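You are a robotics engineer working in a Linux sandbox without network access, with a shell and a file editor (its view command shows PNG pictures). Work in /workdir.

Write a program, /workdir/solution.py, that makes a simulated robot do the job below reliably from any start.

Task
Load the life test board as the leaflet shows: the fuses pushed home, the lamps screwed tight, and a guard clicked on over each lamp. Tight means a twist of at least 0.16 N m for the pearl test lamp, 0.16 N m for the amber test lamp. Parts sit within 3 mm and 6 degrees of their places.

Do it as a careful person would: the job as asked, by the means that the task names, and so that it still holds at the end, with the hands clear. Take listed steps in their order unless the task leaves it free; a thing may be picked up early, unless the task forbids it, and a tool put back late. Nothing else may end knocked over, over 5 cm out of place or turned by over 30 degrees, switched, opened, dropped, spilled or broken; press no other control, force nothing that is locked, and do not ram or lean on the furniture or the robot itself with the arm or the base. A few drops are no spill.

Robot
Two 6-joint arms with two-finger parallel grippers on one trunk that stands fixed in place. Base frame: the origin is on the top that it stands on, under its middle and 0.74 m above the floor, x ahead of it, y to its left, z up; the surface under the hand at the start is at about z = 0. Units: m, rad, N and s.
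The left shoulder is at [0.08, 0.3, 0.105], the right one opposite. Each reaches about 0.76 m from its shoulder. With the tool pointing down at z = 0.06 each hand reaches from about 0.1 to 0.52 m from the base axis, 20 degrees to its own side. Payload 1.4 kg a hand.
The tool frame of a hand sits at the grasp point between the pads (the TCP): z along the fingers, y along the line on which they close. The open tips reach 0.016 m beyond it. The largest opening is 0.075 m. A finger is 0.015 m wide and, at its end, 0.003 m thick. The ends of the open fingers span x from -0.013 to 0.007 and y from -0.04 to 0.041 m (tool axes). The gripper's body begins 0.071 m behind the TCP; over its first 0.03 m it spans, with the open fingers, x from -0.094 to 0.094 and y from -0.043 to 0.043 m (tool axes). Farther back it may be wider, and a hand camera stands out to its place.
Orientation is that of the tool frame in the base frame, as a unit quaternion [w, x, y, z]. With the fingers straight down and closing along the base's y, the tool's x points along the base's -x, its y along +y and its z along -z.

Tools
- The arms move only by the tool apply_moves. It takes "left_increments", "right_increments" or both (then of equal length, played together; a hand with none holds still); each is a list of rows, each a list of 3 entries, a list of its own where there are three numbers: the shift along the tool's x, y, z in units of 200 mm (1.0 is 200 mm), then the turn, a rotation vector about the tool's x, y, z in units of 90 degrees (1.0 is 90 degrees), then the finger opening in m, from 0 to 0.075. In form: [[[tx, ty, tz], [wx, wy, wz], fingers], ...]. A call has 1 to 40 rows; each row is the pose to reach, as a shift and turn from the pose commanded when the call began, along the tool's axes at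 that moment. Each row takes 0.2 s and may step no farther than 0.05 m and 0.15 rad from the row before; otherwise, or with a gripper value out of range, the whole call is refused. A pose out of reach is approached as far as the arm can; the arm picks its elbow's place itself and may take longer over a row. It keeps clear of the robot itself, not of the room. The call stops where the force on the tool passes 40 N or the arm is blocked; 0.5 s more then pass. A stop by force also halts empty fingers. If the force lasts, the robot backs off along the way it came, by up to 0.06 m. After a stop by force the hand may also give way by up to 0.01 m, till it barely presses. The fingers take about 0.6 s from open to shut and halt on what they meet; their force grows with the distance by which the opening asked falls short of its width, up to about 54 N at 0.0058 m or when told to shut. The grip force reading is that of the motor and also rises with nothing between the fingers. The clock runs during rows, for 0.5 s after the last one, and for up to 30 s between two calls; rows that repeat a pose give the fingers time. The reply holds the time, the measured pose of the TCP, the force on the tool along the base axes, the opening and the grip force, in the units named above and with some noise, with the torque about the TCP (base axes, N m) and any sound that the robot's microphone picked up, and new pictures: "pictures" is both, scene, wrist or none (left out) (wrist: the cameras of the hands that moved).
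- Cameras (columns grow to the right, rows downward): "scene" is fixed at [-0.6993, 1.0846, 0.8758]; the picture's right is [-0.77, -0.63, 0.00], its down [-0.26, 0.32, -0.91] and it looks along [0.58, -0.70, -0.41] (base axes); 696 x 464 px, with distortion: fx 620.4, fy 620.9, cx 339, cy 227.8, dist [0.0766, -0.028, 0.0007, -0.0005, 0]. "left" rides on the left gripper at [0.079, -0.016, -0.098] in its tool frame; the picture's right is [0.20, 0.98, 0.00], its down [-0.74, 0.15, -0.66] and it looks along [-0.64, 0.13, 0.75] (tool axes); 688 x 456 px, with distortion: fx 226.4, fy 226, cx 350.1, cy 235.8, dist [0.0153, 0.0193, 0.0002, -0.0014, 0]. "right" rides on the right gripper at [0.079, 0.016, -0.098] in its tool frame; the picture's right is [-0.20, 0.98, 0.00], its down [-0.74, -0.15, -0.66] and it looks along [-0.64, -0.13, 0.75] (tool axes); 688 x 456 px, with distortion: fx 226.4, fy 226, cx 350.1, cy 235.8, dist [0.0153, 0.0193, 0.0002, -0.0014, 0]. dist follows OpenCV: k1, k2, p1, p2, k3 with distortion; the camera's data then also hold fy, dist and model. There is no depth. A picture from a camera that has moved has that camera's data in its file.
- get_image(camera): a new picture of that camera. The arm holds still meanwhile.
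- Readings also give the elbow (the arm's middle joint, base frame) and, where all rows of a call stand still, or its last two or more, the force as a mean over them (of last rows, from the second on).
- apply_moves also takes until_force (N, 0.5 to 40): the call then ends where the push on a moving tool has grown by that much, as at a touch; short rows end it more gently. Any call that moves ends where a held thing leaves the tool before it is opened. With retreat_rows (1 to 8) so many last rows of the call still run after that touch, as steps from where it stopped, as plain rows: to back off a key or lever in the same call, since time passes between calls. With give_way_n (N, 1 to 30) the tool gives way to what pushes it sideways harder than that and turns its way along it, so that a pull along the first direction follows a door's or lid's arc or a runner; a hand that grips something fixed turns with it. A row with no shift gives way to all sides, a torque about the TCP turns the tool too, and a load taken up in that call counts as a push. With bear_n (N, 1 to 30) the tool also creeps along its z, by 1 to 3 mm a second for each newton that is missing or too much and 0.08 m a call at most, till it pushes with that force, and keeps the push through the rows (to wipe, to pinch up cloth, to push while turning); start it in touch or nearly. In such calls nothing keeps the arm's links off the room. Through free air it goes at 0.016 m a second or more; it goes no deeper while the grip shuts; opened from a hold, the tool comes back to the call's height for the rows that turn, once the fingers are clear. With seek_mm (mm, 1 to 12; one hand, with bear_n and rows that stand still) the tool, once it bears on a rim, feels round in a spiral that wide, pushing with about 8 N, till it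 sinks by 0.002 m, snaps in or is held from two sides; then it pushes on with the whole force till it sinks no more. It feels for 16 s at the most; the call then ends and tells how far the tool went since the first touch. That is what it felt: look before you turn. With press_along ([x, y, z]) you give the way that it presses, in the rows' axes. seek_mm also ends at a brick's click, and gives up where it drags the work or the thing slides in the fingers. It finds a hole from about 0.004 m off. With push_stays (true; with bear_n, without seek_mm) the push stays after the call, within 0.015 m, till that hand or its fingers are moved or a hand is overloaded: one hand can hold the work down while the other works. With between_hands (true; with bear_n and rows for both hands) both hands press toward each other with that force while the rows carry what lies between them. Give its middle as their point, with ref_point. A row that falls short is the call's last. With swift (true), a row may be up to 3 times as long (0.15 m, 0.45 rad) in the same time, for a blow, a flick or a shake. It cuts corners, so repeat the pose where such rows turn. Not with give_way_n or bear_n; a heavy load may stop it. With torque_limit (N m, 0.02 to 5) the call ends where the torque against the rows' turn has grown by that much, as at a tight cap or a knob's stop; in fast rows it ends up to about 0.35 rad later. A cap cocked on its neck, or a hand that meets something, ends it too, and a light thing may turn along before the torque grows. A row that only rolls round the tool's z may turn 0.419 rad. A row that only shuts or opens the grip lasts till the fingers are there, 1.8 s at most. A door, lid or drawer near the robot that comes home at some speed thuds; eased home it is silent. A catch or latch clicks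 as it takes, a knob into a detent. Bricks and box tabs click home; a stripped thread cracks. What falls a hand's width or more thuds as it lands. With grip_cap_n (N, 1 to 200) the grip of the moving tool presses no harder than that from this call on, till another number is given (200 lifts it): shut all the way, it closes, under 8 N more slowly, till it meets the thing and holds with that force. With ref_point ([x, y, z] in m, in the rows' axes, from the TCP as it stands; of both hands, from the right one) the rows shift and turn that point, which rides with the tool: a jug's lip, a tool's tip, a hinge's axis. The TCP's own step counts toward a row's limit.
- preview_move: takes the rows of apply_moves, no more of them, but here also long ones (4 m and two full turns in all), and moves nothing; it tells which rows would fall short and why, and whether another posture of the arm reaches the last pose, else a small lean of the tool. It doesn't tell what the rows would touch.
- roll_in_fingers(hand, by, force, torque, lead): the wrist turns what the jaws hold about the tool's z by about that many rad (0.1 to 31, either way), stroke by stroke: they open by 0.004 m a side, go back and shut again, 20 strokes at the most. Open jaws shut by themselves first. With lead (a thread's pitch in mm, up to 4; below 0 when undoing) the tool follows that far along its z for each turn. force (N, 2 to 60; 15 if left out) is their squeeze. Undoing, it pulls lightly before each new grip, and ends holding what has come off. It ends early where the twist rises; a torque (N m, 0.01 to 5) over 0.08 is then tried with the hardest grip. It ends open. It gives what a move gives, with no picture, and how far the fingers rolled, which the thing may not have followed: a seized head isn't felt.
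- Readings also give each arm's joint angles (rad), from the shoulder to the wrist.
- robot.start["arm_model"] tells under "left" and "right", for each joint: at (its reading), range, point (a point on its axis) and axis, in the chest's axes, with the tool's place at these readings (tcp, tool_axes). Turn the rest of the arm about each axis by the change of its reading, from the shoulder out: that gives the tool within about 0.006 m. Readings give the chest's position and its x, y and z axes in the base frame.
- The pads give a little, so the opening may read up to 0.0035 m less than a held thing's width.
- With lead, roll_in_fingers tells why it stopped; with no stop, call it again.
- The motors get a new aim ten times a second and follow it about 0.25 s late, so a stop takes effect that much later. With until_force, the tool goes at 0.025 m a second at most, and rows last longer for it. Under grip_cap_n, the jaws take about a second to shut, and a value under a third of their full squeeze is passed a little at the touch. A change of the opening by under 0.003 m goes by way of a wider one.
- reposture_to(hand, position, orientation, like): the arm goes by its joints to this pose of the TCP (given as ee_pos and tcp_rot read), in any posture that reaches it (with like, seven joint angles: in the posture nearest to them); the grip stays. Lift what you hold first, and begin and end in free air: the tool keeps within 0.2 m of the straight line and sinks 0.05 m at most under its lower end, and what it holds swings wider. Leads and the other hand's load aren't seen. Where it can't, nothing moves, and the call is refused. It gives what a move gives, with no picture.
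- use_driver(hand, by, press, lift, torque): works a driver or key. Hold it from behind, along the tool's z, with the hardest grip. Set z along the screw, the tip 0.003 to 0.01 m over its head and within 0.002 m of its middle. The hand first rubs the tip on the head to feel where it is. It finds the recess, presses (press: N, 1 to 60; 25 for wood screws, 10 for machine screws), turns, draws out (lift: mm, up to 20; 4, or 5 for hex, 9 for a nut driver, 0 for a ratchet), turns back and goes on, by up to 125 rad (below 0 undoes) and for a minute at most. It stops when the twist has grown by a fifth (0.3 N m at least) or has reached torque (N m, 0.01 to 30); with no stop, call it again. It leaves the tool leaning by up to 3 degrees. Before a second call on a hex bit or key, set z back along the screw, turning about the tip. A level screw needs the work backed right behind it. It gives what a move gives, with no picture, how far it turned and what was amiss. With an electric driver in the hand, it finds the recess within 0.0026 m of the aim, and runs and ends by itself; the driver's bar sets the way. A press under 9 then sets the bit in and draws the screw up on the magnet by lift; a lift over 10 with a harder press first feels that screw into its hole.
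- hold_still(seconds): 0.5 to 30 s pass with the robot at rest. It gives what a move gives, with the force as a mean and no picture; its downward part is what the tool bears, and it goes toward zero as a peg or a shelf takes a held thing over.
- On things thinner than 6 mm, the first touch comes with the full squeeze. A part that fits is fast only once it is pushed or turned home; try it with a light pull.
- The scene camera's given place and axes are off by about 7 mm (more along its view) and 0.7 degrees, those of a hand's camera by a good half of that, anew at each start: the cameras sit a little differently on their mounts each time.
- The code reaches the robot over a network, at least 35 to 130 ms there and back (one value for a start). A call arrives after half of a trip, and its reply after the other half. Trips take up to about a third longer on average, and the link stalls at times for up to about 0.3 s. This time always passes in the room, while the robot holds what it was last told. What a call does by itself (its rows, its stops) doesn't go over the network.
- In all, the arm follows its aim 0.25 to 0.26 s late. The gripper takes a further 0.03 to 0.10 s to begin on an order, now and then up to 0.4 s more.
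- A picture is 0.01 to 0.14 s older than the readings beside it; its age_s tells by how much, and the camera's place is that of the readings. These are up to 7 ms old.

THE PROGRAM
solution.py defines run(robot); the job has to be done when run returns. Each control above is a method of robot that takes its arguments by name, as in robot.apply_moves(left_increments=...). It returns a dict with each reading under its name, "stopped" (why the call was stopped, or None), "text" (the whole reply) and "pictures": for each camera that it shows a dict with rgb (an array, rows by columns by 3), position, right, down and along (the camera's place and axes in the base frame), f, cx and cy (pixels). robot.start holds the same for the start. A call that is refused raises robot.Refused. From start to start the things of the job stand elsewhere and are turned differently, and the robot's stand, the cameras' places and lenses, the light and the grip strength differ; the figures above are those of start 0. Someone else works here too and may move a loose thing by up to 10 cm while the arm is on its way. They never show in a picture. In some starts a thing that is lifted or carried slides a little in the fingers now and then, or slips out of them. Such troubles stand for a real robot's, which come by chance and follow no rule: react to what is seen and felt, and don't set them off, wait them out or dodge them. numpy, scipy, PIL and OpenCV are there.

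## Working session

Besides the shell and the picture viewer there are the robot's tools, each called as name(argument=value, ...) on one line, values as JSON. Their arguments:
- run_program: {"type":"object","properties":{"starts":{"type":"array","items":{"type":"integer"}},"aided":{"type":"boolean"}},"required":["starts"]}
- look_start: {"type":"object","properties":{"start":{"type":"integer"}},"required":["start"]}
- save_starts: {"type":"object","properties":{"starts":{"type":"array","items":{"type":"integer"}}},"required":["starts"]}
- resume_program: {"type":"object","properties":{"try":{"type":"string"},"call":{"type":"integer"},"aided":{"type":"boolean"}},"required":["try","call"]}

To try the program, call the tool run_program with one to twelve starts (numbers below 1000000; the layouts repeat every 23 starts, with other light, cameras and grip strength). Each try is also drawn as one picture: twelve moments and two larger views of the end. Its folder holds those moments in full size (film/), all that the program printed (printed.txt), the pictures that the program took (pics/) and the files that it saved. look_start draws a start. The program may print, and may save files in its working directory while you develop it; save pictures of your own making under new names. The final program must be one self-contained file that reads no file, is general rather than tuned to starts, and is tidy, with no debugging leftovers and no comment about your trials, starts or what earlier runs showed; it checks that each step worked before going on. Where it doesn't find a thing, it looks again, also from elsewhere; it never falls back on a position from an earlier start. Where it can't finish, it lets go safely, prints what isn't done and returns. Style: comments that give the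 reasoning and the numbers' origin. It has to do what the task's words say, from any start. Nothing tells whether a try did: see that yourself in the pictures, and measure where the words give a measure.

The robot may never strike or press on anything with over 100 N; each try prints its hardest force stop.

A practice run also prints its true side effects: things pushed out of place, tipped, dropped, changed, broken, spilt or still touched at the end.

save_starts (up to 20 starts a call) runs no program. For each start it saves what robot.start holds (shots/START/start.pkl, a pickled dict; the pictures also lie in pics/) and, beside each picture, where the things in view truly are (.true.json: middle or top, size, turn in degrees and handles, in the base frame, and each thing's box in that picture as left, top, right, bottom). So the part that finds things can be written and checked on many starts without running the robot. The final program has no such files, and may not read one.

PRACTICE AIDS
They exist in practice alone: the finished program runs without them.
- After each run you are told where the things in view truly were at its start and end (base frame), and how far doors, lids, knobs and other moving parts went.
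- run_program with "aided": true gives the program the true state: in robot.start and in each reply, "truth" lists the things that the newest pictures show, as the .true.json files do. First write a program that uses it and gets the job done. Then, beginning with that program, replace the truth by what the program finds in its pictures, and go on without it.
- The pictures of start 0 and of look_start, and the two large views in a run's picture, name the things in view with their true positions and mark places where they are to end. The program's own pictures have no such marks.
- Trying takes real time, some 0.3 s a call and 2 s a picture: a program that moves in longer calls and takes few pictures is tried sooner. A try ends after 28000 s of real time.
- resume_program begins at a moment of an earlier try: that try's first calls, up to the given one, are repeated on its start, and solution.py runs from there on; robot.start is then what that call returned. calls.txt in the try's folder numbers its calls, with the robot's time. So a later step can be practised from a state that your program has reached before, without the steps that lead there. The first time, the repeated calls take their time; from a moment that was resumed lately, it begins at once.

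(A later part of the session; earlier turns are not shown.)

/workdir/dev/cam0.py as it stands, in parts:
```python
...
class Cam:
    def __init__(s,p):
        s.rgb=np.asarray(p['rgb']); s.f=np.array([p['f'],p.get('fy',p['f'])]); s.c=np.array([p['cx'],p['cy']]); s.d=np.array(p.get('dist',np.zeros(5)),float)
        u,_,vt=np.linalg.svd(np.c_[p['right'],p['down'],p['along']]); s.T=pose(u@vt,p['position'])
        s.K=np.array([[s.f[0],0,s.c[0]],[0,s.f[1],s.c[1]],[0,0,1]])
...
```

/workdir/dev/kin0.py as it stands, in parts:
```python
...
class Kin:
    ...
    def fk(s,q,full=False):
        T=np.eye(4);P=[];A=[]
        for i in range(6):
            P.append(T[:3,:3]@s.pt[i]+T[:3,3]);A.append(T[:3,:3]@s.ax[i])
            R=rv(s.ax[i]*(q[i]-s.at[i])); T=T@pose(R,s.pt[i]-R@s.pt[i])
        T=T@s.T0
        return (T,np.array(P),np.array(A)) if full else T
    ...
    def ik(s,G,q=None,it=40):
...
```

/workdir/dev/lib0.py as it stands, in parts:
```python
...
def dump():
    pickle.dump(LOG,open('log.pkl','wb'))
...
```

View /workdir/tmp/a.png

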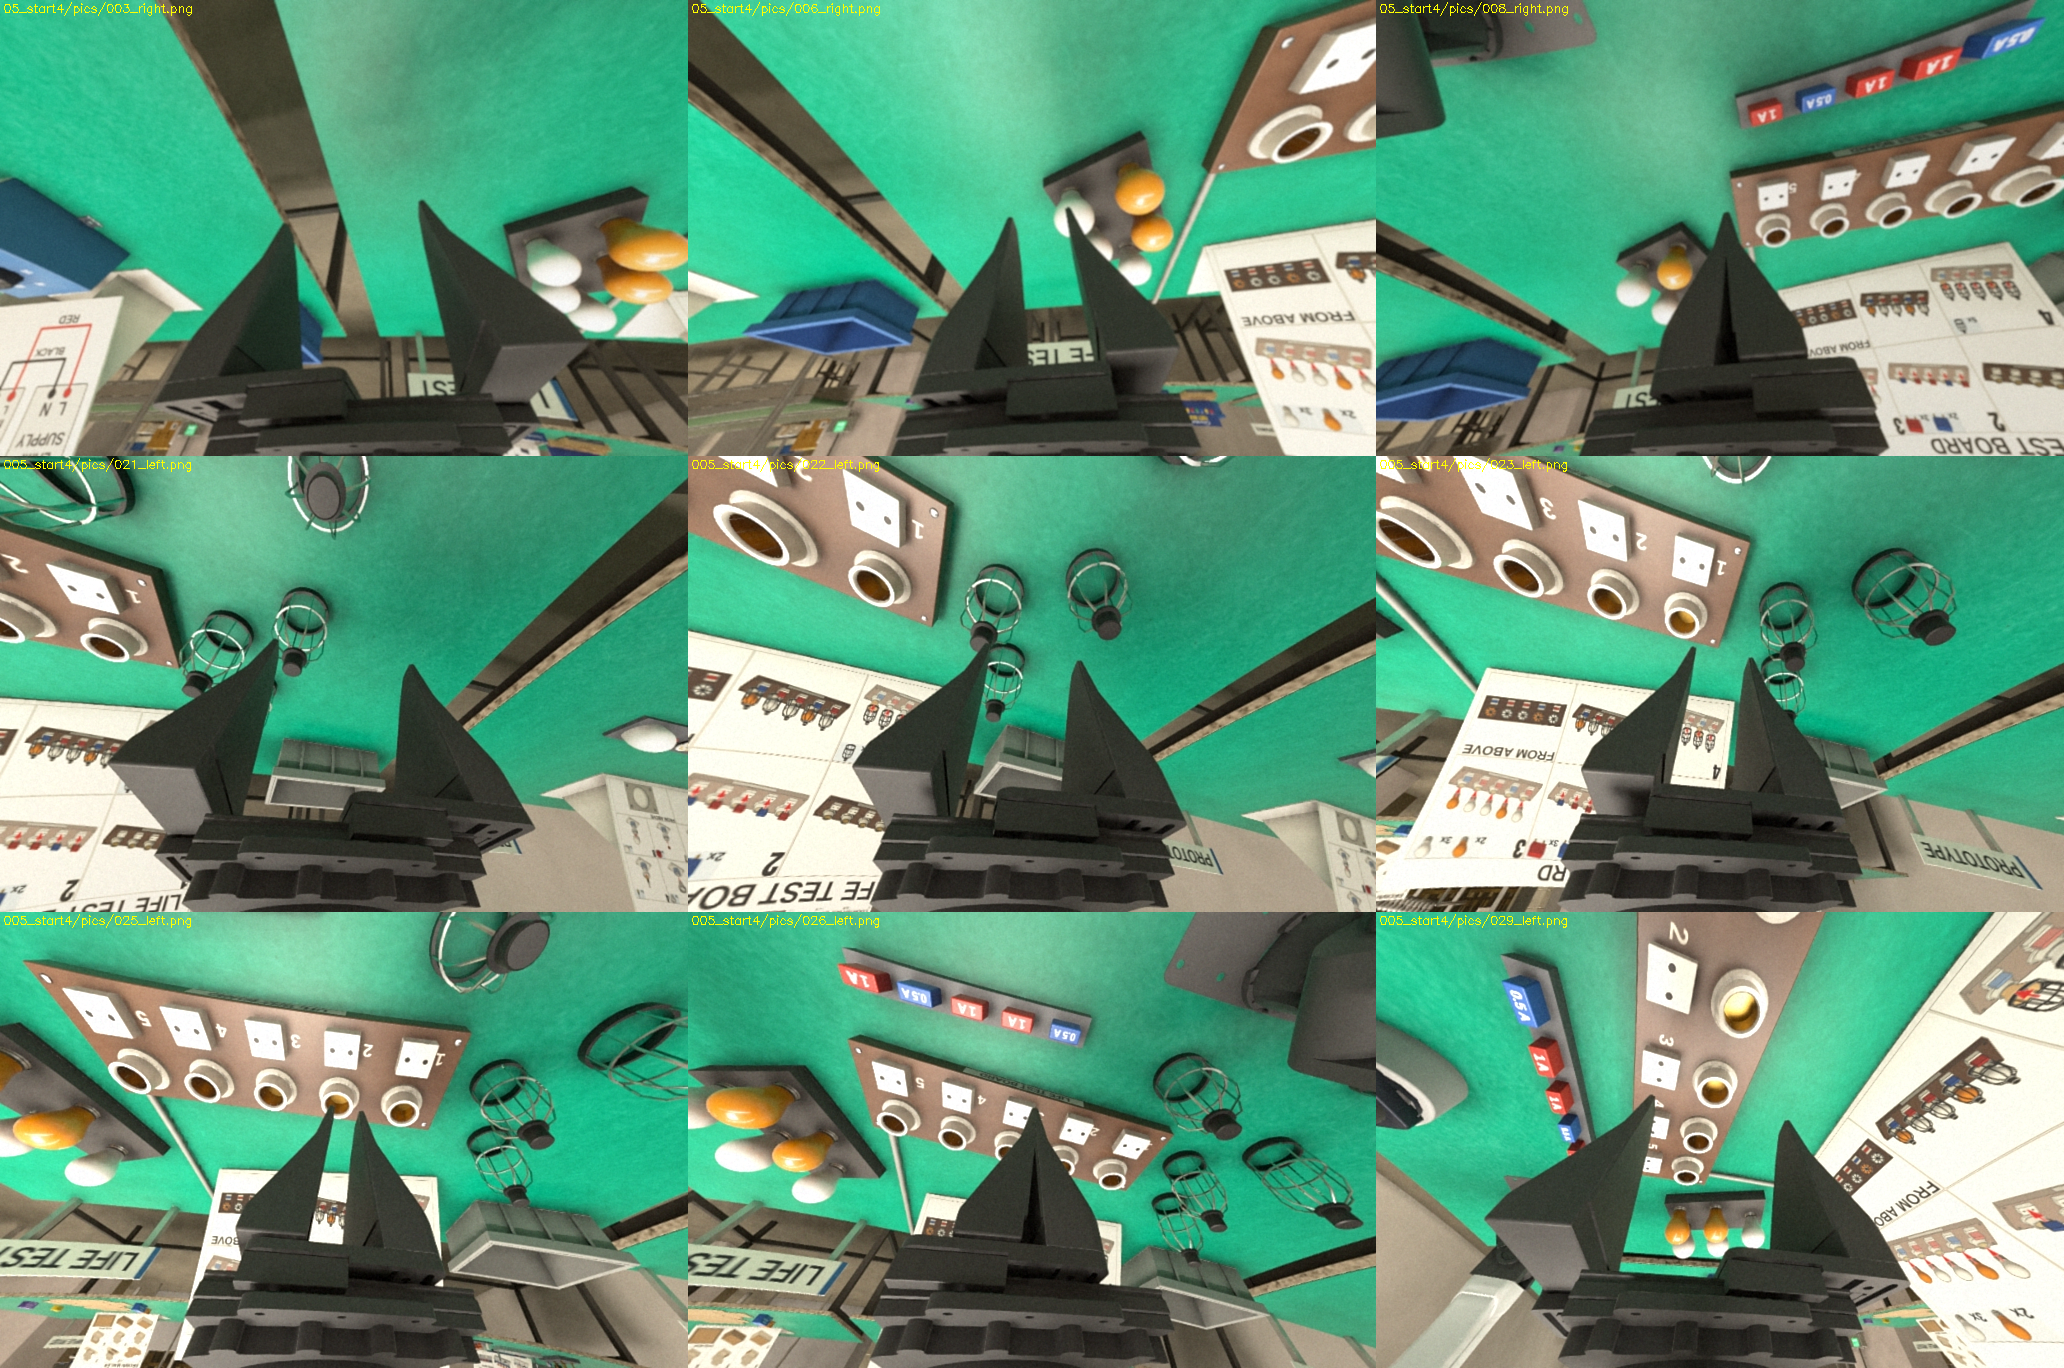

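```bash
mkdir -p /workdir/src; cd /workdir/src; cat > a_geom.py <<'E'
import cv2
import numpy as np
from scipy.ndimage import gaussian_filter1d
from scipy.spatial.transform import Rotation

# ---------------------------------------------------------------- geometry
# A pose is a 4 x 4 matrix. Lengths are in m and angles in rad.

DEG = np.pi / 180
UP = np.array([0.0, 0.0, 1.0])
HANDS = ("left", "right")


def rot(vector):
    return cv2.Rodrigues(np.asarray(vector, float))[0]


def rot_z(angle):
    return rot([0, 0, angle])


def rotvec(matrix):
    return Rotation.from_matrix(matrix[:3, :3]).as_rotvec()


def pose(rotation=None, position=None):
    T = np.eye(4)
    if rotation is not None:
        T[:3, :3] = rotation[:3, :3]
    if position is not None:
        T[:3, 3] = position
    return T


def shift(x, y, z):
    return pose(None, [x, y, z])


def twist(x):
    """Pose from three shifts and a rotation vector."""
    return pose(rot(x[3:6]), x[:3])


def inv(T):
    return pose(T[:3, :3].T, -T[:3, :3].T @ T[:3, 3])


def apply(T, points):
    return np.asarray(points, float) @ T[:3, :3].T + T[:3, 3]


def unit(v):
    return v / (np.linalg.norm(v, axis=-1, keepdims=True) + 1e-12)


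def wrap(angle):
    return (angle + np.pi) % (2 * np.pi) - np.pi


def yaw_of(T):
    """Turn about the vertical, read from the y axis: it is level in parts and tool alike."""
    return np.arctan2(-T[0, 1], T[1, 1])


def nearest_rotation(matrix):
    u, _, vt = np.linalg.svd(matrix)
    return u @ vt


def difference(A, B):
    """Shift and rotation vector that lead from pose B to pose A, in their common frame."""
    return np.r_[A[:3, 3] - B[:3, 3], rotvec(A[:3, :3] @ B[:3, :3].T)]


def moved(T, d):
    """The inverse of difference."""
    return pose(rot(d[3:]) @ T[:3, :3], T[:3, 3] + d[:3])


def jacobian(function, x, step=1e-6):
    y = function(x)
    return y, np.stack([(function(x + step * e) - y) / step for e in np.eye(len(x))], -1)


E
cat > b_cam.py <<'E'
# ---------------------------------------------------------------- pictures
# Things are measured by laying the edges of a model over a picture. An edge point is a row of
# twelve numbers: its place, its tangent, the direction that leads out across it, and the mix of
# R, G and B that falls in that direction.

BRIGHT = np.array([0.33, 0.34, 0.33])
DARK = -BRIGHT
REDDISH = np.array([1.0, -1.0, 0.0])
BLUISH = np.array([0.0, -1.0, 1.0])


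class Picture:
    def __init__(self, data):
        self.rgb = np.asarray(data["rgb"], np.float32)
        self.height, self.width = self.rgb.shape[:2]
        self.focal = np.array([data["f"], data.get("fy", data["f"])], float)
        self.centre = np.array([data["cx"], data["cy"]], float)
        self.dist = np.array(data.get("dist", np.zeros(5)), float)
        axes = np.c_[data["right"], data["down"], data["along"]]
        self.read = pose(nearest_rotation(axes), data["position"])   # by the motors
        self.pose = self.read                                        # best estimate
        self.hidden = np.zeros((self.height, self.width), np.uint8)  # covered by the gripper

    def pixels(self, points):
        """Pixels of points given in the camera's frame."""
        z = np.maximum(points[..., 2], 1e-3)
        x, y = points[..., 0] / z, points[..., 1] / z
        x, y = np.clip(x, -9, 9), np.clip(y, -9, 9)
        r2 = np.minimum(x * x + y * y, 6)    # the lens formula holds only near the picture
        k1, k2, p1, p2, k3 = self.dist
        gain = 1 + r2 * (k1 + r2 * (k2 + r2 * k3))
        u = x * gain + 2 * p1 * x * y + p2 * (r2 + 2 * x * x)
        v = y * gain + p1 * (r2 + 2 * y * y) + 2 * p2 * x * y
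        return np.stack([u, v], -1) * self.focal + self.centre

    def project(self, points):
        return self.pixels(apply(inv(self.pose), points))

    def on_level(self, pixels, z):
        """Where the rays through these pixels meet the level z."""
        K = np.array([[self.focal[0], 0, self.centre[0]], [0, self.focal[1], self.centre[1]], [0, 0, 1]])
        pixels = np.asarray(pixels, float).reshape(-1, 1, 2)
        flat = cv2.undistortPointsIter(pixels, K, self.dist, None, None, (3, 30, 1e-6))[:, 0]
        rays = np.c_[flat, np.ones(len(flat))] @ self.pose[:3, :3].T
        return self.pose[:3, 3] + rays * ((z - self.pose[2, 3]) / np.minimum(rays[:, 2], -1e-3))[:, None]

    def free(self, pixels, hidden=None):
        """Which pixels are in the picture and not covered."""
        hidden = self.hidden if hidden is None else hidden
        u, v = pixels[..., 0], pixels[..., 1]
        inside = (u > 3) & (u < self.width - 4) & (v > 3) & (v < self.height - 4)
        rows = np.clip(v + 0.5, 0, self.height - 1).astype(int)
        columns = np.clip(u + 0.5, 0, self.width - 1).astype(int)
        return inside & (hidden[rows, columns] == 0)

    def sample(self, pixels, image=None):
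        image = self.rgb if image is None else image
        grid = np.asarray(pixels, np.float32)
        if grid.ndim == 2:
            return self.sample(grid[None], image)[0]
        return cv2.remap(image, grid[..., 0], grid[..., 1], cv2.INTER_LINEAR,
                         borderMode=cv2.BORDER_REPLICATE)

    def cover(self, mask, points, margin=3):
        """Mark the outline of a convex body (points in the camera's frame) in a mask."""
        points = points[points[:, 2] > 0.01]
        if len(points) > 2:
            hull = cv2.convexHull(np.round(self.pixels(points)).astype(np.int32))
            cv2.fillConvexPoly(mask, hull, 1)
            if margin:
                cv2.polylines(mask, [hull], True, 1, 2 * margin)


def line_edge(a, b, outward, colour, count, trim=0.12):
    a, b = np.asarray(a, float), np.asarray(b, float)
    t = np.linspace(trim, 1 - trim, count)[:, None]
    return np.c_[a + t * (b - a), np.tile(np.r_[unit(b - a), outward, colour], (count, 1))]


def arc_edge(centre, radius, colour, count, middle=0.0, half=np.pi):
    """Points of a level circle within half of the bearing middle."""
    a = middle + half * (2 * (np.arange(count) + 0.5) / count - 1)
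    out = np.c_[np.cos(a), np.sin(a), 0 * a]
    return np.c_[np.asarray(centre) + radius * out, np.cross(UP, out), out, np.tile(colour, (count, 1))]


def find_edges(picture, edges, T, reach, hidden):
    """Search across each model edge (T: model to camera) for the step in colour that it makes.

    Gives which points are in view, which of them were found, where, and the edges' normals.
    """
    points = apply(T, edges[:, :3])
    at = picture.pixels(points)
    along = unit(picture.pixels(points + 1e-4 * edges[:, 3:6] @ T[:3, :3].T) - at)
    out = picture.pixels(points + 1e-4 * edges[:, 6:9] @ T[:3, :3].T) - at
    normal = np.c_[along[:, 1], -along[:, 0]]
    normal *= np.sign((normal * out).sum(1))[:, None]
    steps = np.arange(-reach - 2, reach + 2.01, 0.5)
    line = at[:, None] + steps[None, :, None] * normal[:, None]
    profile = sum(picture.sample(line + k * along[:, None]) for k in (-0.8, 0, 0.8)) / 3
    fall = -2 * gaussian_filter1d((profile * edges[:, None, 9:12]).sum(2), 1.4, axis=1, order=1)
    inner = fall[:, 1:-1]
    peak = (inner >= fall[:, :-2]) & (inner > fall[:, 2:]) & (np.abs(steps[1:-1]) <= reach)
    # Steps under 3 grey levels a pixel are grain; of the others, near and strong ones win.
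    score = np.sqrt(np.where(peak & (inner > 3), inner, 0)) * np.exp(-0.5 * (steps[1:-1] / reach) ** 2)
    i, j = np.arange(len(edges)), score.argmax(1) + 1
    a, b, c = fall[i, j - 1], fall[i, j], fall[i, j + 1]
    offset = steps[j] + np.clip(0.25 * (a - c) / np.minimum(a - 2 * b + c, -1e-6), -0.5, 0.5)
    visible = (points[:, 2] > 0.02) & picture.free(at, hidden)
    return visible, visible & (score.max(1) > 0), at + offset[:, None] * normal, normal


class Fit:
    """Fits the parameters x of a model's pose, place(x) in the camera's frame, to a picture.

    edges_of(eye) gives the model's edges as seen from that point of its own frame. spread is
    how far x is expected to lie from zero: standard deviations or a covariance matrix.
    """

    def __init__(self, picture, edges_of, place, spread, reaches=(8, 5, 3, 2), start=None, hidden=None):
        spread = np.asarray(spread, float)
        prior = np.diag(spread ** -2.0) if spread.ndim == 1 else np.linalg.inv(spread)
        x = np.zeros(len(spread)) if start is None else np.array(start, float)
        information = prior
        for reach in reaches:
            edges = edges_of(inv(place(x))[:3, 3])
            _, found, at, normal = find_edges(picture, edges, place(x), reach, hidden)
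            points, at, normal = edges[found, :3], at[found], normal[found]
            if len(points) < 4:
                break
            miss, J = jacobian(lambda v: ((picture.pixels(apply(place(v), points)) - at) * normal).sum(1), x)
            step = np.zeros(len(x))
            for width in np.array([1.0, 0.6, 0.4, 0.3, 0.25]) * reach:
                # Blur and glare move an edge by some 0.7 px; strays count less and less.
                weight = 1 / (1 + ((miss + J @ step) / width) ** 2) ** 2 / 0.7 ** 2
                information = J.T @ (J * weight[:, None]) + prior
                step = -np.linalg.solve(information, J.T @ (weight * miss) + prior @ x)
            x = x + step
        self.x, self.pose, self.covariance = x, place(x), np.linalg.inv(information)
        self.information = information - prior
        self.edges = edges_of(inv(self.pose)[:3, 3])
        self.visible, found, at, normal = find_edges(picture, self.edges, self.pose, 2, hidden)
        miss = ((picture.pixels(apply(self.pose, self.edges[:, :3])) - at) * normal).sum(1)
        self.matched = found & (np.abs(miss) < 0.9)
        self.count = int(self.matched.sum())
        self.share = self.count / max(int(self.visible.sum()), 1)
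        self.score = self.count * self.share - 0.5 * x @ prior @ x


E
cat > c_board.py <<'E'
# ---------------------------------------------------------------- the board
# Its frame lies on the bench under its middle, x from the fuse bases to the lamp holders and
# y towards station 1. The sizes are measured in hand camera pictures taken from many sides.

BOARD_HALF = (0.065, 0.210)
BOARD_TOP = 0.022
STATION_Y = (0.16, 0.08, 0.0, -0.08, -0.16)
BASE_X, BASE_HALF, BASE_TOP = -0.036, 0.018, BOARD_TOP + 0.014     # fuse bases
PIN_Y, HOLE_RADIUS = 0.0095, 0.0026
HOLDER_X, HOLDER_RADIUS, HOLDER_TOP = 0.024, 0.0192, BOARD_TOP + 0.0273   # lamp holders
BORE_RADIUS, BORE_TOP = 0.0142, BOARD_TOP + 0.024
FLANGE_RADIUS, FLANGE_TOP = 0.0257, BOARD_TOP + 0.005


def board_edges(eye, fused=(), lamped=(), guarded=()):
    """The board's edges, without those that the parts at the named stations cover."""
    edges = []
    w, l = BOARD_HALF
    for s in (1, -1):
        for a, b, out, count in (([s * w, -l], [s * w, l], [s, 0, 0], 40),
                                 ([-w, s * l], [w, s * l], [0, s, 0], 14)):
            # The brown top meets either the green mat or the board's own shaded side.
            facing = np.dot(eye[:2] - a, out[:2])
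            if facing < 0 or facing > 0.04:
                colour = REDDISH if facing < 0 else np.array([0.9, -0.3, 0.0])
                edges.append(line_edge(a + [BOARD_TOP], b + [BOARD_TOP], out, colour, count, 0.03))
    for station, y in enumerate(STATION_Y):
        top = np.array([BASE_X, y, BASE_TOP])
        for out in np.array([[1, 0, 0], [-1, 0, 0], [0, 1, 0], [0, -1, 0]]):
            middle, side = top + BASE_HALF * out, BASE_HALF * np.array([-out[1], out[0], 0])
            edges.append(line_edge(middle - side, middle + side, out, BRIGHT, 6))
        if station not in fused:
            edges += [arc_edge(top + [0, s * PIN_Y, 0], HOLE_RADIUS, DARK, 8) for s in (1, -1)]
        away = np.arctan2(y - eye[1], HOLDER_X - eye[0])
        if station not in guarded:
            edges.append(arc_edge([HOLDER_X, y, HOLDER_TOP], HOLDER_RADIUS, BRIGHT, 24))
            edges.append(arc_edge([HOLDER_X, y, FLANGE_TOP], FLANGE_RADIUS, BRIGHT, 12, away + np.pi, 1.7))
        if station not in lamped:
            edges.append(arc_edge([HOLDER_X, y, BORE_TOP], BORE_RADIUS, [0, 0, -1], 12, away, 1.5))
    return np.vstack(edges)


def top_view(picture, z, cell):
    """The picture laid on the level z of the bench within reach: places, colours, which are seen."""
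    x, y = np.meshgrid(np.arange(0.0, 0.62, cell), np.arange(-0.8, 0.85, cell), indexing="ij")
    places = np.stack([x, y, np.full_like(x, z)], -1)
    local = apply(inv(picture.pose), places)
    pixels = picture.pixels(local)
    return places, picture.sample(pixels), picture.free(pixels) & (local[..., 2] > 0.02)


def peaks(score, count, radius):
    """The highest cells of a map, at least radius cells apart."""
    score, found = score.copy(), []
    for _ in range(count):
        i, j = np.unravel_index(score.argmax(), score.shape)
        found.append((float(score[i, j]), i, j))
        cv2.circle(score, (int(j), int(i)), radius, -1e9, -1)
    return found


def board_guesses(picture, cell=0.004):
    """Likely board poses: a brown slab on green with two rows of pale spots."""
    places, rgb, seen = top_view(picture, BOARD_TOP + 0.006, cell)
    red, green, blue = np.moveaxis(rgb, -1, 0)
    mat = seen & (green > 1.15 * red + 5)
    brown = seen & (red > 1.10 * green + 3) & (red < 2.1 * green) & (blue > 0.55 * green)
    pale = seen & ~mat & ~brown & (green > 120)
    u, v = np.meshgrid(*[np.arange(-n, n + 1) * cell for n in (40, 64)], indexing="ij")
    guesses = []
    for yaw in np.arange(-24, 25, 4) * DEG:
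        x, y = u * np.cos(yaw) + v * np.sin(yaw), v * np.cos(yaw) - u * np.sin(yaw)
        beyond = np.maximum(np.abs(x) - BOARD_HALF[0], np.abs(y) - BOARD_HALF[1])
        aside = np.abs(y[..., None] - STATION_Y).min(-1)
        base = (aside < BASE_HALF) & (np.abs(x - BASE_X) < BASE_HALF)
        holder = np.hypot(aside, x - HOLDER_X) < FLANGE_RADIUS
        slab, border = (beyond < 0) * 1.0, ((beyond > 0) & (beyond < 0.02)) * 1.0
        bare = slab * ~(base | holder)
        kernels = ((brown, bare - 1.5 * base - holder - border), (mat, 0.5 * border - slab),
                   (pale, base + 0.5 * holder - 0.5 * bare))
        score = sum(cv2.filter2D(kind.astype(np.float32), -1, kernel, borderType=cv2.BORDER_CONSTANT)
                    for kind, kernel in kernels)
        guesses += [(value, places[i, j], yaw) for value, i, j in peaks(score, 3, 10)]
    kept = []
    for value, place, yaw in sorted(guesses, key=lambda g: -g[0]):
        if value > 250 and all(np.linalg.norm(place[:2] - T[:2, 3]) > 0.04 for T in kept):
            kept.append(pose(rot_z(yaw), [place[0], place[1], 0]))
    return kept[:3]


def find_board(picture):
    """Best fit of the board in a picture whose pose is known only roughly, or None."""
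    fits = []
    for guess in board_guesses(picture):
        centre = inv(picture.pose) @ guess
        # The hand may lean by some degrees from its reading, so several leans are tried.
        for lean in ((0, 0), (4, 0), (-4, 0), (0, 4), (0, -4)):
            fits.append(Fit(picture, board_edges, lambda x: centre @ twist(x), [0.02] * 3 + [0.1] * 3,
                            (12, 10, 8, 6, 4, 3, 2), start=np.r_[0, 0, 0, np.array(lean) * DEG, 0]))
            if fits[-1].share > 0.85:
                break
    return max(fits, key=lambda f: f.score, default=None)


E
cd ../dev; cat > dbg.py <<'E'
import glob,pickle,time,sys,json,os
for _f in sorted(glob.glob('/workdir/src/[a-y]_*.py')): exec(compile(open(_f).read(),_f,'exec'))
np.set_printoptions(precision=4,suppress=True,linewidth=220)
def save(f,im): cv2.imwrite('/workdir/tmp/'+f,np.ascontiguousarray(np.clip(im,0,255).astype(np.uint8)[...,::-1]))
def views(run,h):
    L=pickle.load(open('/workdir/runs/'+run+'/log.pkl','rb')); out=[]; last={}
    for n,(name,kw,r,cmd) in enumerate(L):
        last={**last,**r}
        if h in (r.get('pictures') or {}):
            c=Picture(r['pictures'][h]); c.r=last; c.n=n; c.q=np.array(last[h+'_joint angles'])[[0,1,3,4,5,6]]; c.cmd=cmd[h]; c.opening=last[h+'_grip_width']
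            c.tool=pose(Rotation.from_quat(last[h+'_tcp_rot'],scalar_first=True).as_matrix(),last[h+'_ee_pos']); out.append(c)
    return out
def big(p,S=2): return cv2.resize(p.rgb,None,fx=S,fy=S,interpolation=cv2.INTER_CUBIC).clip(0,255).astype(np.uint8)
def dots(im,px,S=2,col=(255,0,255),r=16):
    for p in px:
        if np.abs(p).max()<3000: cv2.circle(im,tuple(np.round(((p+.5)*S-.5)*16).astype(int).tolist()),r,col,-1,cv2.LINE_AA,4)
    return im
def drawfit(p,f,S=2,im=None):
    if im is None: im=big(p,S)
    px=p.pixels(apply(f.pose,f.edges[:,:3]))
    dots(im,px[f.matched],S,(255,0,255)); dots(im,px[f.visible&~f.matched],S,(255,255,0)); return im
def grid(ims,cols):
    h=max(i.shape[0] for i in ims);w=max(i.shape[1] for i in ims); M=np.zeros(((len(ims)+cols-1)//cols*h,cols*w,3),np.uint8)
    for k,i in enumerate(ims): M[k//cols*h:k//cols*h+i.shape[0],k%cols*w:k%cols*w+i.shape[1]]=i
    return M
E
cat > t1.py <<'E'
from dbg import *
out={}
for s in (1,2,4,5,9,11):
  for h in HANDS:
    V=views(f'005_start{s}',h)
    for i,p in enumerate(V):
        p.hidden[330:]=1
        d=(p.rgb.max(2)<75).astype(np.uint8); d[:185]=0; p.hidden|=cv2.dilate(cv2.morphologyEx(d,cv2.MORPH_OPEN,np.ones((5,5))),np.ones((9,9)))
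        t=time.time(); f=find_board(p)
        if f is None or f.share<0.7 or f.count<100: continue
        B=p.read@f.pose
        out.setdefault((s,h),[]).append((i,p.q,p.read,f.pose,f.information,p.tool,p.cmd))
    o=out.get((s,h),[])
    if o:
        Bs=np.array([np.r_[(a[2]@a[3])[:3,3]*1e3,rotvec(a[2]@a[3])/DEG] for a in o])
        print(s,h,[a[0] for a in o],np.median(Bs,0).round(1),Bs.std(0).round(1))
pickle.dump(out,open('../tmp/boards.pkl','wb'))
E
time python3 t1.py
```

```text
1 left [3, 4, 5, 6, 7, 9, 10, 11, 12] [ 300.6 -102.3   -2.2    0.1    0.9    0.5] [2.2 2.6 2.1 0.1 0.2 0.1]
1 right [1, 2, 3, 4, 5, 6, 7, 8, 9, 10, 11, 12] [ 300.2 -101.9    2.6   -0.     0.2    0. ] [3.7 1.7 2.6 0.5 0.6 0.2]
2 left [0, 1, 2, 3, 4, 5, 6, 7, 8, 9, 10, 11, 12] [291.1 297.    1.5  -0.9   0.3   2.5] [6.2 4.3 1.5 0.9 0.4 0.2]
2 right [5, 7, 9, 10, 12] [301.4 310.   18.7   2.   -1.2   0.4] [2.8 2.6 1.8 0.4 0.4 0.2]
4 left [1, 2, 3, 4, 5, 6, 7, 8, 9, 10, 11, 12] [303.3  94.1   3.4   1.   -3.7  -4.3] [18.8 11.1 11.9  1.7  1.7  0.6]
4 right [3, 4, 5, 6, 7, 9, 10, 11, 12] [303.4 112.6  22.8   2.6  -1.5  -0.4] [5.3 4.6 2.8 0.7 0.5 0.5]
5 left [3, 4, 5, 6, 7, 8, 9, 10, 11, 12] [302.3  12.5 -14.1   2.2   1.4  -1.3] [7.7 5.4 3.7 0.6 0.8 0.5]
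5 right [3, 4, 5, 6, 7, 8, 9, 10, 11, 12] [290.2 -10.7  -0.9  -1.3   1.    1.6] [6.2 4.1 3.5 0.5 0.7 0.3]
9 left [4, 5, 6, 7, 9, 10, 11, 12] [ 301.7 -200.6   -1.9   -0.7    0.9    0.7] [1.8 2.4 1.9 0.2 0.2 0.2]
9 right [0, 1, 2, 3, 4, 5, 6, 7, 8, 9, 10, 11, 12] [ 296.3 -207.6    2.2   -0.5    1.6   -4.2] [9.3 4.9 1.9 0.5 0.8 0.2]
11 left [0, 1, 2, 3, 4, 5, 6, 7, 8, 9, 10, 11, 12] [308.1 148.   -0.4   0.8  -1.7   0.7] [5.2 8.6 7.  1.1 1.2 0.2]
11 right [4, 5, 6, 7, 9, 10, 11, 12] [292.5 155.3   3.9   0.7   0.7  -0.1] [1.8 3.9 1.6 0.2 0.1 0.2]
real	1m38.372s
user	1m37.635s
sys	0m0.494s
```

```bash
cd /workdir/dev; cat > t2.py <<'E'
from dbg import *
from kin0 import Kin
from scipy.optimize import least_squares
out=pickle.load(open('../tmp/boards.pkl','rb'))
Y={1:-.1,2:.3,4:.1,5:0,9:-.2,11:.15}
def gtorque(k,q):
    T,P,A=k.fk(q,True)
    ms=[(1,(P[1]+P[2])/2,1.3),(2,(P[2]+P[3])/2,0.9),(3,(P[3]+P[4])/2,.45),(4,P[5],.4),(5,T[:3,3]-0.09*T[:3,2],.7)]
    return np.array([sum(np.dot(A[j],np.cross(c-P[j],[0,0,-9.8*m])) for i,c,m in ms if i>=j) for j in range(6)])
for mode in ('off','off+sag','off+bl','off+gain','off+sag+bl'):
  print(mode); tot=[]
  for (s,h),o in out.items():
    if len(o)<8: continue
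    st=pickle.load(open(f'../shots/{s}/start.pkl','rb')); k=Kin(st,h)
    B=shift(.3,Y[s],0)
    G=[gtorque(k,a[1]) for a in o]; S=[np.tanh((k.ik(a[6],a[1])[0]-a[1])/0.004) for a in o]
    def res(x,pr=True):
        r=[]
        for (i,q,read,fp,info,tool,cmd),g,sg in zip(o,G,S):
            d=x[:6].copy()
            if 'sag' in mode: d+=x[12:18]*g
            if 'bl' in mode: d+=x[18:24]*sg
            if 'gain' in mode: d+=x[24:30]*(q-o[0][1])
            C=k.fk(q+d)@inv(k.fk(q))@read@twist(x[6:12])
            r.append(difference(C,B@inv(fp))*[1e3,1e3,1e3,1/DEG,1/DEG,1/DEG])
        r=np.array(r)
        if not pr: return r
        return np.r_[(r*[1,1,1,5,5,5]).ravel()*2,x/np.r_[[.04]*6,[.003]*3,[.005]*3,[.01]*12,[.03]*6]]
    x=least_squares(res,np.zeros(30)).x; r=res(x,False); tot.append(r)
    if mode in('off','off+sag+bl'): print(s,h[0],r.std(0).round(2),'off',(x[:6]/DEG).round(1),'cam',(x[6:9]*1e3).round(1),(x[9:12]/DEG).round(1),*(((x[12:18]/DEG).round(2),(x[18:24]/DEG).round(2)) if mode!='off' else ()))
  print('   total',np.vstack(tot).std(0))
E
time python3 t2.py
```

```text
off
1 l [1.09 1.87 1.78 0.32 0.2  0.11] off [ 0.7 -0.4  1.6 -1.7  0.4  0. ] cam [ 4.9  3.1 -5.1] [-0.3  0.  -0.1]
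1 r [1.27 2.15 1.81 0.5  0.41 0.22] off [ 0.2 -0.3  1.1 -0.4 -0.5  0.2] cam [ 0.6 -0.6  2. ] [-0.8 -0.1 -0.1]
2 l [1.12 1.11 1.36 0.51 0.28 0.18] off [ 0.3  0.1  0.7  0.  -0.  -2.3] cam [0.5 2.3 5.4] [-0.5  0.1  0.2]
4 l [2.12 2.74 1.04 0.32 0.35 0.64] off [-1.6  0.4  0.2  2.4 -2.5  3.1] cam [ 3.5  7.7 10.4] [-0.3  0.2 -0.1]
4 r [1.29 1.83 1.   0.46 0.2  0.44] off [-0.4  0.5  0.6  1.7  1.1 -1.1] cam [ 0.6 -1.4 10.5] [-0.2  0.   0. ]
5 l [1.43 3.5  3.37 0.24 0.46 0.52] off [ 1.3 -2.4  4.1 -4.3 -0.6  2.8] cam [ -0.3   9.1 -15.4] [0.1 0.2 0.1]
5 r [1.31 2.28 2.14 0.28 0.4  0.4 ] off [ 1.  -1.4  2.1 -2.2  0.4  2.6] cam [1.9 2.4 4.2] [0.  0.5 0.5]
9 l [0.76 0.82 1.05 0.11 0.19 0.14] off [ 0.8 -0.3  0.7 -0.6  1.2 -0.1] cam [-1.4  4.8 -4.7] [-0. -0.  0.]
9 r [2.11 2.94 1.21 0.23 0.33 0.18] off [ 0.8 -0.8  1.1 -1.5 -0.4 -3.3] cam [ 1.3 -3.9 -2. ] [-0.5  0.2 -0. ]
11 l [1.08 1.55 0.98 0.3  0.25 0.18] off [-1.1 -0.   0.4  1.4 -2.4 -1.5] cam [ 1.1  0.4 -0.7] [-0.7  0.4  0.4]
11 r [0.62 0.51 0.6  0.22 0.11 0.12] off [ 0.3 -0.6  1.4 -0.6  0.7  0. ] cam [-0.8  5.5  4.1] [-0.3 -0.1 -0.1]
   total [1.711  2.1837 1.6455 0.3513 0.326  0.3369]
off+sag
   total [1.5996 2.1929 1.2904 0.3327 0.2655 0.3335]
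off+bl
   total [1.5317 2.0831 1.4892 0.3484 0.2914 0.1638]
off+gain
   total [1.4351 2.0261 1.1188 0.3195 0.257  0.2371]
off+sag+bl
1 l [0.71 1.44 1.3  0.35 0.17 0.14] off [ 0.7 -1.   2.9 -2.2  0.4  0. ] cam [ 5.   3.6 -7.3] [-0.   0.1 -0.1] [ 0.    0.14 -0.23  0.52  0.57  0.61] [-0.24 -0.07  0.06  0.04  0.07 -0.25]
1 r [1.15 2.01 1.6  0.51 0.3  0.11] off [ 0.2 -0.6  3.9 -0.6 -0.6  0.2] cam [ 0.5 -0.8  1.1] [-0.5 -0.2 -0.2] [ 0.    0.08 -0.59  0.01  1.68  0.51] [-0.17 -0.   -0.   -0.16  0.06 -0.27]
2 l [0.73 1.04 1.25 0.48 0.27 0.12] off [ 0.3  0.1  0.8 -0.2 -0.2 -2.3] cam [0.5 1.8 4.5] [-0.1  0.2  0.2] [-0.   -0.   -0.06  0.37  2.29  0.62] [-0.23  0.01  0.07 -0.03  0.28 -0.17]
4 l [1.87 2.82 1.16 0.29 0.23 0.19] off [-1.7  0.8 -0.9  2.4 -2.6  3.1] cam [4.1 6.3 9.9] [0.2 0.4 0. ] [ 0.   -0.05  0.11 -0.2   2.37  1.42] [ 0.03 -0.03 -0.03 -0.13  0.08 -0.58]
4 r [1.19 1.96 1.19 0.27 0.15 0.2 ] off [-0.5  0.3 -1.5  1.8  1.1 -1.2] cam [ 0.7 -3.1 11. ] [ 0.4 -0.1 -0. ] [0.   0.04 0.32 0.51 2.6  0.06] [ 0.05 -0.06 -0.1  -0.04  0.12 -0.31]
5 l [0.8  2.92 2.2  0.35 0.34 0.24] off [ 1.1 -3.4  7.2 -5.2 -0.7  2.9] cam [ -0.2  10.1 -19. ] [0.6 0.4 0.3] [ 0.    0.25 -0.56  0.12  1.62  0.85] [-0.27  0.    0.16  0.   -0.12 -0.7 ]
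5 r [0.51 1.9  0.77 0.22 0.3  0.18] off [ 0.9 -2.4  2.6 -3.4  0.3  2.5] cam [2.1 3.7 0.6] [0.6 0.2 0.2] [0.   0.2  0.03 0.34 0.79 0.04] [-0.28  0.05  0.   -0.02 -0.35 -0.52]
9 l [0.55 0.53 0.84 0.14 0.11 0.05] off [ 0.8 -0.7  2.  -1.   1.2 -0.1] cam [-1.2  5.1 -5.7] [0.2 0.  0.1] [ 0.    0.09 -0.25  0.36  0.79  0.14] [-0.1  -0.1   0.02 -0.01  0.01 -0.18]
9 r [1.74 2.9  0.75 0.23 0.25 0.15] off [ 0.8 -1.   0.3 -2.1 -0.4 -3.3] cam [ 1.4 -3.6 -4.4] [-0.   0.1 -0.1] [-0.    0.06  0.2   0.67  1.51  0.43] [-0.26  0.13  0.08 -0.03 -0.02 -0.27]
11 l [0.98 1.53 1.02 0.28 0.2  0.12] off [-1.1  0.2 -1.8  1.4 -2.4 -1.5] cam [ 1.2 -0.7 -0.6] [-0.4  0.5  0.4] [-0.   -0.05  0.39  0.41  1.61  0.38] [-0.03  0.   -0.05 -0.06  0.11 -0.13]
11 r [0.36 0.31 0.29 0.12 0.1  0.05] off [ 0.2 -1.1  0.8 -0.9  0.7 -0. ] cam [-0.6  5.4  3.3] [-0.  -0.2 -0.1] [-0.    0.09  0.12  0.39  0.68  0.45] [-0.13 -0.06 -0.05 -0.01 -0.02 -0.12]
   total [1.4275 2.0313 1.229  0.3284 0.2532 0.1553]
real	0m45.105s
user	0m44.973s
sys	0m0.176s
```

```bash
cd /workdir/dev; cat > t3.py <<'E'
from dbg import *
out=pickle.load(open('../tmp/boards.pkl','rb'))
Y={1:-.1,2:.3,4:.1,5:0,9:-.2,11:.15}
np.set_printoptions(formatter={'float':lambda v:'%6.2f'%v})
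for key in [(4,'left'),(9,'right'),(5,'left')]:
    print(key)
    for (i,q,read,fp,info,tool,cmd) in out[key]:
        T=shift(.3,Y[key[0]],0)@inv(fp)@inv(read)@tool
        d=difference(T,tool); 
        print('%2d'%i,q,'base',d[:3]*1e3,d[3:]/DEG,'tool',tool[:3,:3].T@d[:3]*1e3,tool[:3,:3].T@d[3:]/DEG)
E
python3 t3.py
```

```text
(4, 'left')
 1 [ -0.95  -0.19   1.74   1.46   1.59  -0.94] base [ 13.89  -6.50  -4.71] [ -4.50  -1.66   5.42] tool [-13.43  -7.33   4.80] [  4.13  -0.88  -5.88]
 2 [ -0.47  -0.15   1.70   1.46   1.58  -0.31] base [  5.57  -1.32  -0.73] [ -3.87   0.92   4.30] tool [ -5.17  -2.24   1.23] [  3.15   1.75  -4.61]
 3 [ -0.00  -0.22   1.74   1.45   1.58  -0.02] base [  4.09   2.24  -2.28] [ -2.98   2.57   4.33] tool [ -3.62   2.28   2.94] [  2.26   2.56  -4.75]
 4 [  0.46  -0.15   1.70   1.45   1.57   0.27] base [  4.57   6.55  -1.63] [ -1.07   3.65   4.35] tool [ -3.03   7.35   1.76] [  1.12   3.21  -4.67]
 5 [  0.90  -0.19   1.73   1.46   1.56   0.89] base [  6.59  13.88  -3.25] [  1.03   3.94   3.86] tool [ -6.16  14.30   2.08] [ -1.28   3.48  -4.21]
 6 [  0.89   0.13   1.45   1.41   1.57  -0.13] base [  3.87   7.35  -4.76] [  0.76   3.66   5.31] tool [  4.91   7.07   4.20] [  1.91   2.65  -5.61]
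 7 [  0.66   0.09   1.52   1.39   1.58  -0.90] base [ -0.99   0.91  -4.77] [ -0.46   3.66   5.42] tool [  1.30  -1.52   4.53] [  3.22   0.26  -5.70]
 8 [  0.33  -0.19   1.71   1.42   1.54   1.35] base [ -2.12   8.99  -4.03] [ -1.61   3.34   3.57] tool [ -6.50   7.20   2.75] [ -2.07   2.34  -4.09]
 9 [  0.62  -0.18   1.51   1.42   1.55   0.30] base [  4.16   7.49  -4.34] [ -0.98   4.55   4.61] tool [ -0.11   8.97   3.46] [  0.47   3.30  -5.64]
10 [  0.91  -0.25   1.74   1.46   1.93   0.48] base [  4.77   8.73  -4.08] [ -0.53   3.76   4.07] tool [  0.80   8.67   6.31] [  0.66   4.16  -3.64]
11 [  0.11  -0.26   1.77   1.46   1.21  -0.33] base [  6.20   0.44  -0.46] [ -1.80   4.22   5.03] tool [ -5.11   3.42   1.01] [  1.87   1.29  -6.41]
12 [  0.86   0.35   1.24   1.35   1.54   0.84] base [  8.14  12.88  -5.31] [  0.40   3.83   3.84] tool [ -7.38  13.81   3.88] [ -0.80   3.13  -4.38]
(9, 'right')
 0 [  0.01   0.44   1.28   1.42   1.56   0.02] base [ -2.81   3.39  -2.07] [  0.56  -2.10   4.23] tool [  2.82   3.34   2.13] [ -0.54  -2.05  -4.26]
 1 [ -0.95  -0.19   1.73   1.46   1.58  -0.93] base [ -2.01  -2.02  -3.23] [ -0.69  -1.56   4.20] tool [  2.20  -1.66   3.30] [  0.37  -2.06  -4.02]
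 2 [ -0.47  -0.14   1.70   1.46   1.58  -0.31] base [ -3.41  -0.13  -2.41] [ -0.47  -1.80   4.21] tool [  3.61  -0.58   2.02] [ -0.33  -2.05  -4.11]
 3 [  0.00  -0.21   1.72   1.46   1.57  -0.01] base [ -3.10   2.44  -1.73] [ -0.15  -1.79   4.30] tool [  3.31   2.50   1.15] [ -0.58  -1.80  -4.26]
 4 [  0.45  -0.15   1.70   1.46   1.57   0.26] base [ -3.86   3.95  -2.32] [  0.46  -1.59   4.24] tool [  3.33   4.51   2.09] [ -0.70  -1.48  -4.25]
 5 [  0.90  -0.20   1.73   1.47   1.55   0.88] base [ -5.24   5.87  -2.02] [  0.80  -1.09   4.35] tool [  5.30   5.71   2.30] [ -1.13  -0.58  -4.37]
 6 [  0.90   0.14   1.45   1.42   1.56  -0.13] base [ -6.42   6.61  -3.06] [  0.93  -0.94   4.17] tool [ -1.97   8.93   3.29] [ -0.24  -1.32  -4.17]
 7 [  0.65   0.10   1.50   1.41   1.58  -0.90] base [ -3.70   6.98  -2.45] [  0.81  -0.96   4.20] tool [ -6.68   4.15   2.55] [  0.60  -1.30  -4.14]
 8 [  0.33  -0.19   1.70   1.42   1.54   1.36] base [ -6.55   5.88  -0.96] [  0.05  -2.24   4.57] tool [  8.43  -2.71   0.31] [ -2.01  -0.17  -4.67]
 9 [  0.62  -0.20   1.52   1.42   1.54   0.30] base [ -5.03   4.63  -1.31] [ -0.11  -1.99   3.87] tool [  3.71   5.83   0.88] [ -0.75  -1.26  -4.10]
10 [  0.35  -0.21   1.75   1.47   1.19   0.08] base [ -3.88   4.93  -2.45] [  0.71  -3.16   3.81] tool [  2.63   4.55   4.22] [ -0.22  -1.55  -4.75]
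11 [  0.66  -0.23   1.74   1.48   1.94   0.07] base [ -5.04   5.64  -2.68] [  0.16   0.23   3.84] tool [  1.49   7.88  -0.36] [ -0.95  -1.23  -3.53]
12 [  0.86   0.36   1.20   1.40   1.57   0.85] base [ -4.91   4.48  -3.10] [  0.46  -1.41   4.28] tool [  5.20   4.13   3.10] [ -0.92  -0.85  -4.35]
(5, 'left')
 3 [  0.00  -0.23   1.75   1.45   1.57  -0.02] base [ -6.36  -1.65  10.39] [ -1.29  -2.63   1.30] tool [  4.53  -1.77 -11.30] [  1.01  -2.66  -1.49]
 4 [  0.46  -0.15   1.70   1.46   1.56   0.27] base [ -8.26  -4.79   8.35] [ -2.07  -1.75   1.31] tool [  6.16  -6.66  -8.87] [  1.54  -2.17  -1.41]
 5 [  0.91  -0.19   1.73   1.46   1.55   0.88] base [-11.63  -7.72   8.86] [ -2.23  -0.44   0.94] tool [ 10.81  -9.04  -8.64] [  2.15  -0.61  -1.03]
 6 [  0.90   0.14   1.45   1.42   1.56  -0.13] base [-13.68  -6.23   5.89] [ -2.16  -0.79   1.95] tool [  0.79 -14.88  -6.21] [  0.15  -2.24  -2.01]
 7 [  0.66   0.09   1.52   1.39   1.58  -0.89] base [-10.84  -3.79   7.70] [ -2.32  -1.53   2.24] tool [ -4.21  -9.96  -8.61] [ -1.66  -2.08  -2.38]
 8 [  0.33  -0.19   1.71   1.42   1.54   1.35] base [ -6.81  -6.66  12.76] [ -2.04  -2.28   0.74] tool [  9.02  -0.27 -13.12] [  3.00   0.39  -0.88]
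 9 [  0.63  -0.20   1.51   1.42   1.54   0.30] base [-13.25  -5.04   9.87] [ -2.41  -1.19   1.58] tool [  6.72 -10.66 -11.81] [  1.22  -2.16  -1.89]
10 [  0.92  -0.25   1.74   1.46   1.93   0.47] base [-16.89  -9.89   5.05] [ -2.93  -0.16   1.26] tool [  8.72 -13.78 -11.94] [  2.03  -0.89  -2.31]
11 [  0.10  -0.26   1.77   1.45   1.21  -0.32] base [ -6.75   2.13  10.00] [ -0.67  -2.05   2.16] tool [  4.05  -4.08 -10.82] [ -0.80  -2.63  -1.32]
12 [  0.86   0.35   1.23   1.36   1.54   0.84] base [-10.76  -7.57   7.68] [ -2.52  -0.72   0.91] tool [  9.73  -9.13  -7.35] [  2.39  -0.95  -1.03]
```

```bash
cd /workdir/dev; cat > t2.py <<'E'
from dbg import *
from kin0 import Kin
out=pickle.load(open('../tmp/boards.pkl','rb'))
np.set_printoptions(formatter={'float':lambda v:'%.2f'%v})
Y={1:-.1,2:.3,4:.1,5:0,9:-.2,11:.15}
def gtorque(k,q):
    T,P,A=k.fk(q,True)
    ms=[(1,(P[1]+P[2])/2,1.3),(2,(P[2]+P[3])/2,0.9),(3,(P[3]+P[4])/2,.45),(4,P[5],.4),(5,T[:3,3]-0.09*T[:3,2],.7)]
    return np.array([sum(np.dot(A[j],np.cross(c-P[j],[0,0,-9.8*m])) for i,c,m in ms if i>=j) for j in range(6)])
blocks=dict(off=[.04]*6,cam=[.003]*3+[.005]*3,sag=[.002,.002,.002,.03,.03,.03],bl=[.01]*6,gain=[.02]*6,basep=[.005]*3,baser=[.01]*3,mount=[.03]*3,link=[.005]*3,scale=[.02])
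sl={};n=0
for b,v in blocks.items(): sl[b]=slice(n,n+len(v)); n+=len(v)
lin={}
for (s,h),o in out.items():
    if len(o)<8: continue
    st=pickle.load(open(f'../shots/{s}/start.pkl','rb')); k=Kin(st,h)
    B=shift(.3,Y[s],0)
    G=[gtorque(k,a[1]) for a in o]; S=[np.tanh((k.ik(a[6],a[1])[0]-a[1])/0.004) for a in o]
    def res(x):
        r=[];X={b:x[v] for b,v in sl.items()}
        for (i,q,read,fp,info,tool,cmd),g,sg in zip(o,G,S):
            d=X['off']+X['sag']*g+X['bl']*sg+X['gain']*(q-[0,0,1.6,1.4,1.57,0])
            T,P,A=k.fk(q+d,True); T[:3,3]+=X['link'][0]*unit(P[2]-P[1])+X['link'][1]*unit(P[3]-P[2])+X['link'][2]*unit(P[5]-P[3])
            C=shift(*P[0])@twist(np.r_[X['basep'],X['baser']])@shift(*-P[0])@T@shift(0,0,-.13)@twist(np.r_[0,0,0,X['mount']])@shift(0,0,.13)@inv(k.fk(q))@read@twist(X['cam'])
            F=inv(fp);F[:3,3]*=1+X['scale'][0]
            r.append(difference(C,B@F)*[1e3,1e3,1e3,1/DEG,1/DEG,1/DEG])
        return np.array(r).ravel()
    x=np.zeros(n)
    for it in range(2):
        r,J=jacobian(res,x); w=np.tile([2,2,2,10,10,10],len(o))**2.; pr=np.concatenate(list(blocks.values()))**-2.
        r0=r-J@x; x=-np.linalg.solve(J.T@(J*w[:,None])+np.diag(pr),J.T@(w*r0))
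    lin[s,h]=(r0,J,w)
def go(mode,show=False):
    tot=[];ev=0
    for key,(r,J,w) in lin.items():
        pr=np.concatenate([np.array(v)*(1 if b in mode.split() else 1e-5) for b,v in blocks.items()])**-2.
        H=J.T@(J*w[:,None])+np.diag(pr)
        x=-np.linalg.solve(H,J.T@(w*r)); e=(r+J@x); tot.append(e.reshape(-1,6)); ev+=(e*e*w).sum()+(x*x*pr).sum()+np.linalg.slogdet(H/np.sqrt(np.outer(pr,pr)))[1]
        if show: print(key,*[(b,str(x[sl[b]]*1e3)) for b in mode.split()])
    print(mode,np.vstack(tot).std(0),round(ev))
for b in blocks: go('off cam bl '+b)
for b in blocks: go('off cam bl basep baser '+b)
for b in blocks: go('off cam bl basep baser sag '+b)
for b in blocks: go('off cam bl gain '+b)
go(' '.join(blocks))
E
python3 t2.py
```

```text
off cam bl off [1.53 2.08 1.50 0.35 0.29 0.16] 8504
off cam bl cam [1.53 2.08 1.50 0.35 0.29 0.16] 8504
off cam bl sag [1.42 2.03 1.23 0.33 0.25 0.15] 7601
off cam bl bl [1.53 2.08 1.50 0.35 0.29 0.16] 8504
off cam bl gain [1.28 1.76 1.12 0.32 0.25 0.20] 7074
off cam bl basep [0.64 0.51 1.01 0.33 0.26 0.13] 4713
off cam bl baser [1.16 1.46 1.20 0.24 0.21 0.13] 5161
off cam bl mount [1.53 2.08 1.50 0.35 0.29 0.16] 8553
off cam bl link [1.42 2.06 1.07 0.35 0.28 0.15] 7771
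off cam bl scale [1.44 1.44 1.48 0.34 0.30 0.16] 7312
off cam bl basep baser off [0.60 0.47 0.66 0.15 0.16 0.12] 2705
off cam bl basep baser cam [0.60 0.47 0.66 0.15 0.16 0.12] 2705
off cam bl basep baser sag [0.61 0.45 0.63 0.10 0.12 0.12] 2594
off cam bl basep baser bl [0.60 0.47 0.66 0.15 0.16 0.12] 2705
off cam bl basep baser gain [0.55 0.41 0.57 0.08 0.11 0.10] 2475
off cam bl basep baser basep [0.60 0.47 0.66 0.15 0.16 0.12] 2705
off cam bl basep baser baser [0.60 0.47 0.66 0.15 0.16 0.12] 2705
off cam bl basep baser mount [0.60 0.47 0.66 0.15 0.16 0.12] 2765
off cam bl basep baser link [0.57 0.45 0.57 0.14 0.16 0.12] 2683
off cam bl basep baser scale [0.58 0.48 0.60 0.14 0.16 0.12] 2692
off cam bl basep baser sag off [0.61 0.45 0.63 0.10 0.12 0.12] 2594
off cam bl basep baser sag cam [0.61 0.45 0.63 0.10 0.12 0.12] 2594
off cam bl basep baser sag sag [0.61 0.45 0.63 0.10 0.12 0.12] 2594
off cam bl basep baser sag bl [0.61 0.45 0.63 0.10 0.12 0.12] 2594
off cam bl basep baser sag gain [0.56 0.41 0.55 0.08 0.10 0.10] 2528
off cam bl basep baser sag basep [0.61 0.45 0.63 0.10 0.12 0.12] 2594
off cam bl basep baser sag baser [0.61 0.45 0.63 0.10 0.12 0.12] 2594
off cam bl basep baser sag mount [0.62 0.45 0.63 0.10 0.12 0.12] 2636
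off cam bl basep baser sag link [0.57 0.45 0.54 0.09 0.12 0.12] 2564
off cam bl basep baser sag scale [0.58 0.47 0.57 0.09 0.12 0.12] 2575
off cam bl gain off [1.28 1.76 1.12 0.32 0.25 0.20] 7074
off cam bl gain cam [1.28 1.76 1.12 0.32 0.25 0.20] 7074
off cam bl gain sag [1.26 1.70 1.08 0.32 0.23 0.19] 6852
off cam bl gain bl [1.28 1.76 1.12 0.32 0.25 0.20] 7074
off cam bl gain gain [1.28 1.76 1.12 0.32 0.25 0.20] 7074
off cam bl gain basep [0.62 0.46 0.95 0.30 0.23 0.11] 4312
off cam bl gain baser [1.00 1.20 0.90 0.18 0.17 0.15] 4227
off cam bl gain mount [1.28 1.76 1.12 0.32 0.25 0.20] 7112
off cam bl gain link [1.23 1.75 1.00 0.31 0.24 0.20] 6843
off cam bl gain scale [1.28 1.35 1.11 0.31 0.25 0.15] 6276
off cam sag bl gain basep baser mount link scale [0.54 0.41 0.51 0.08 0.10 0.09] 2611
```

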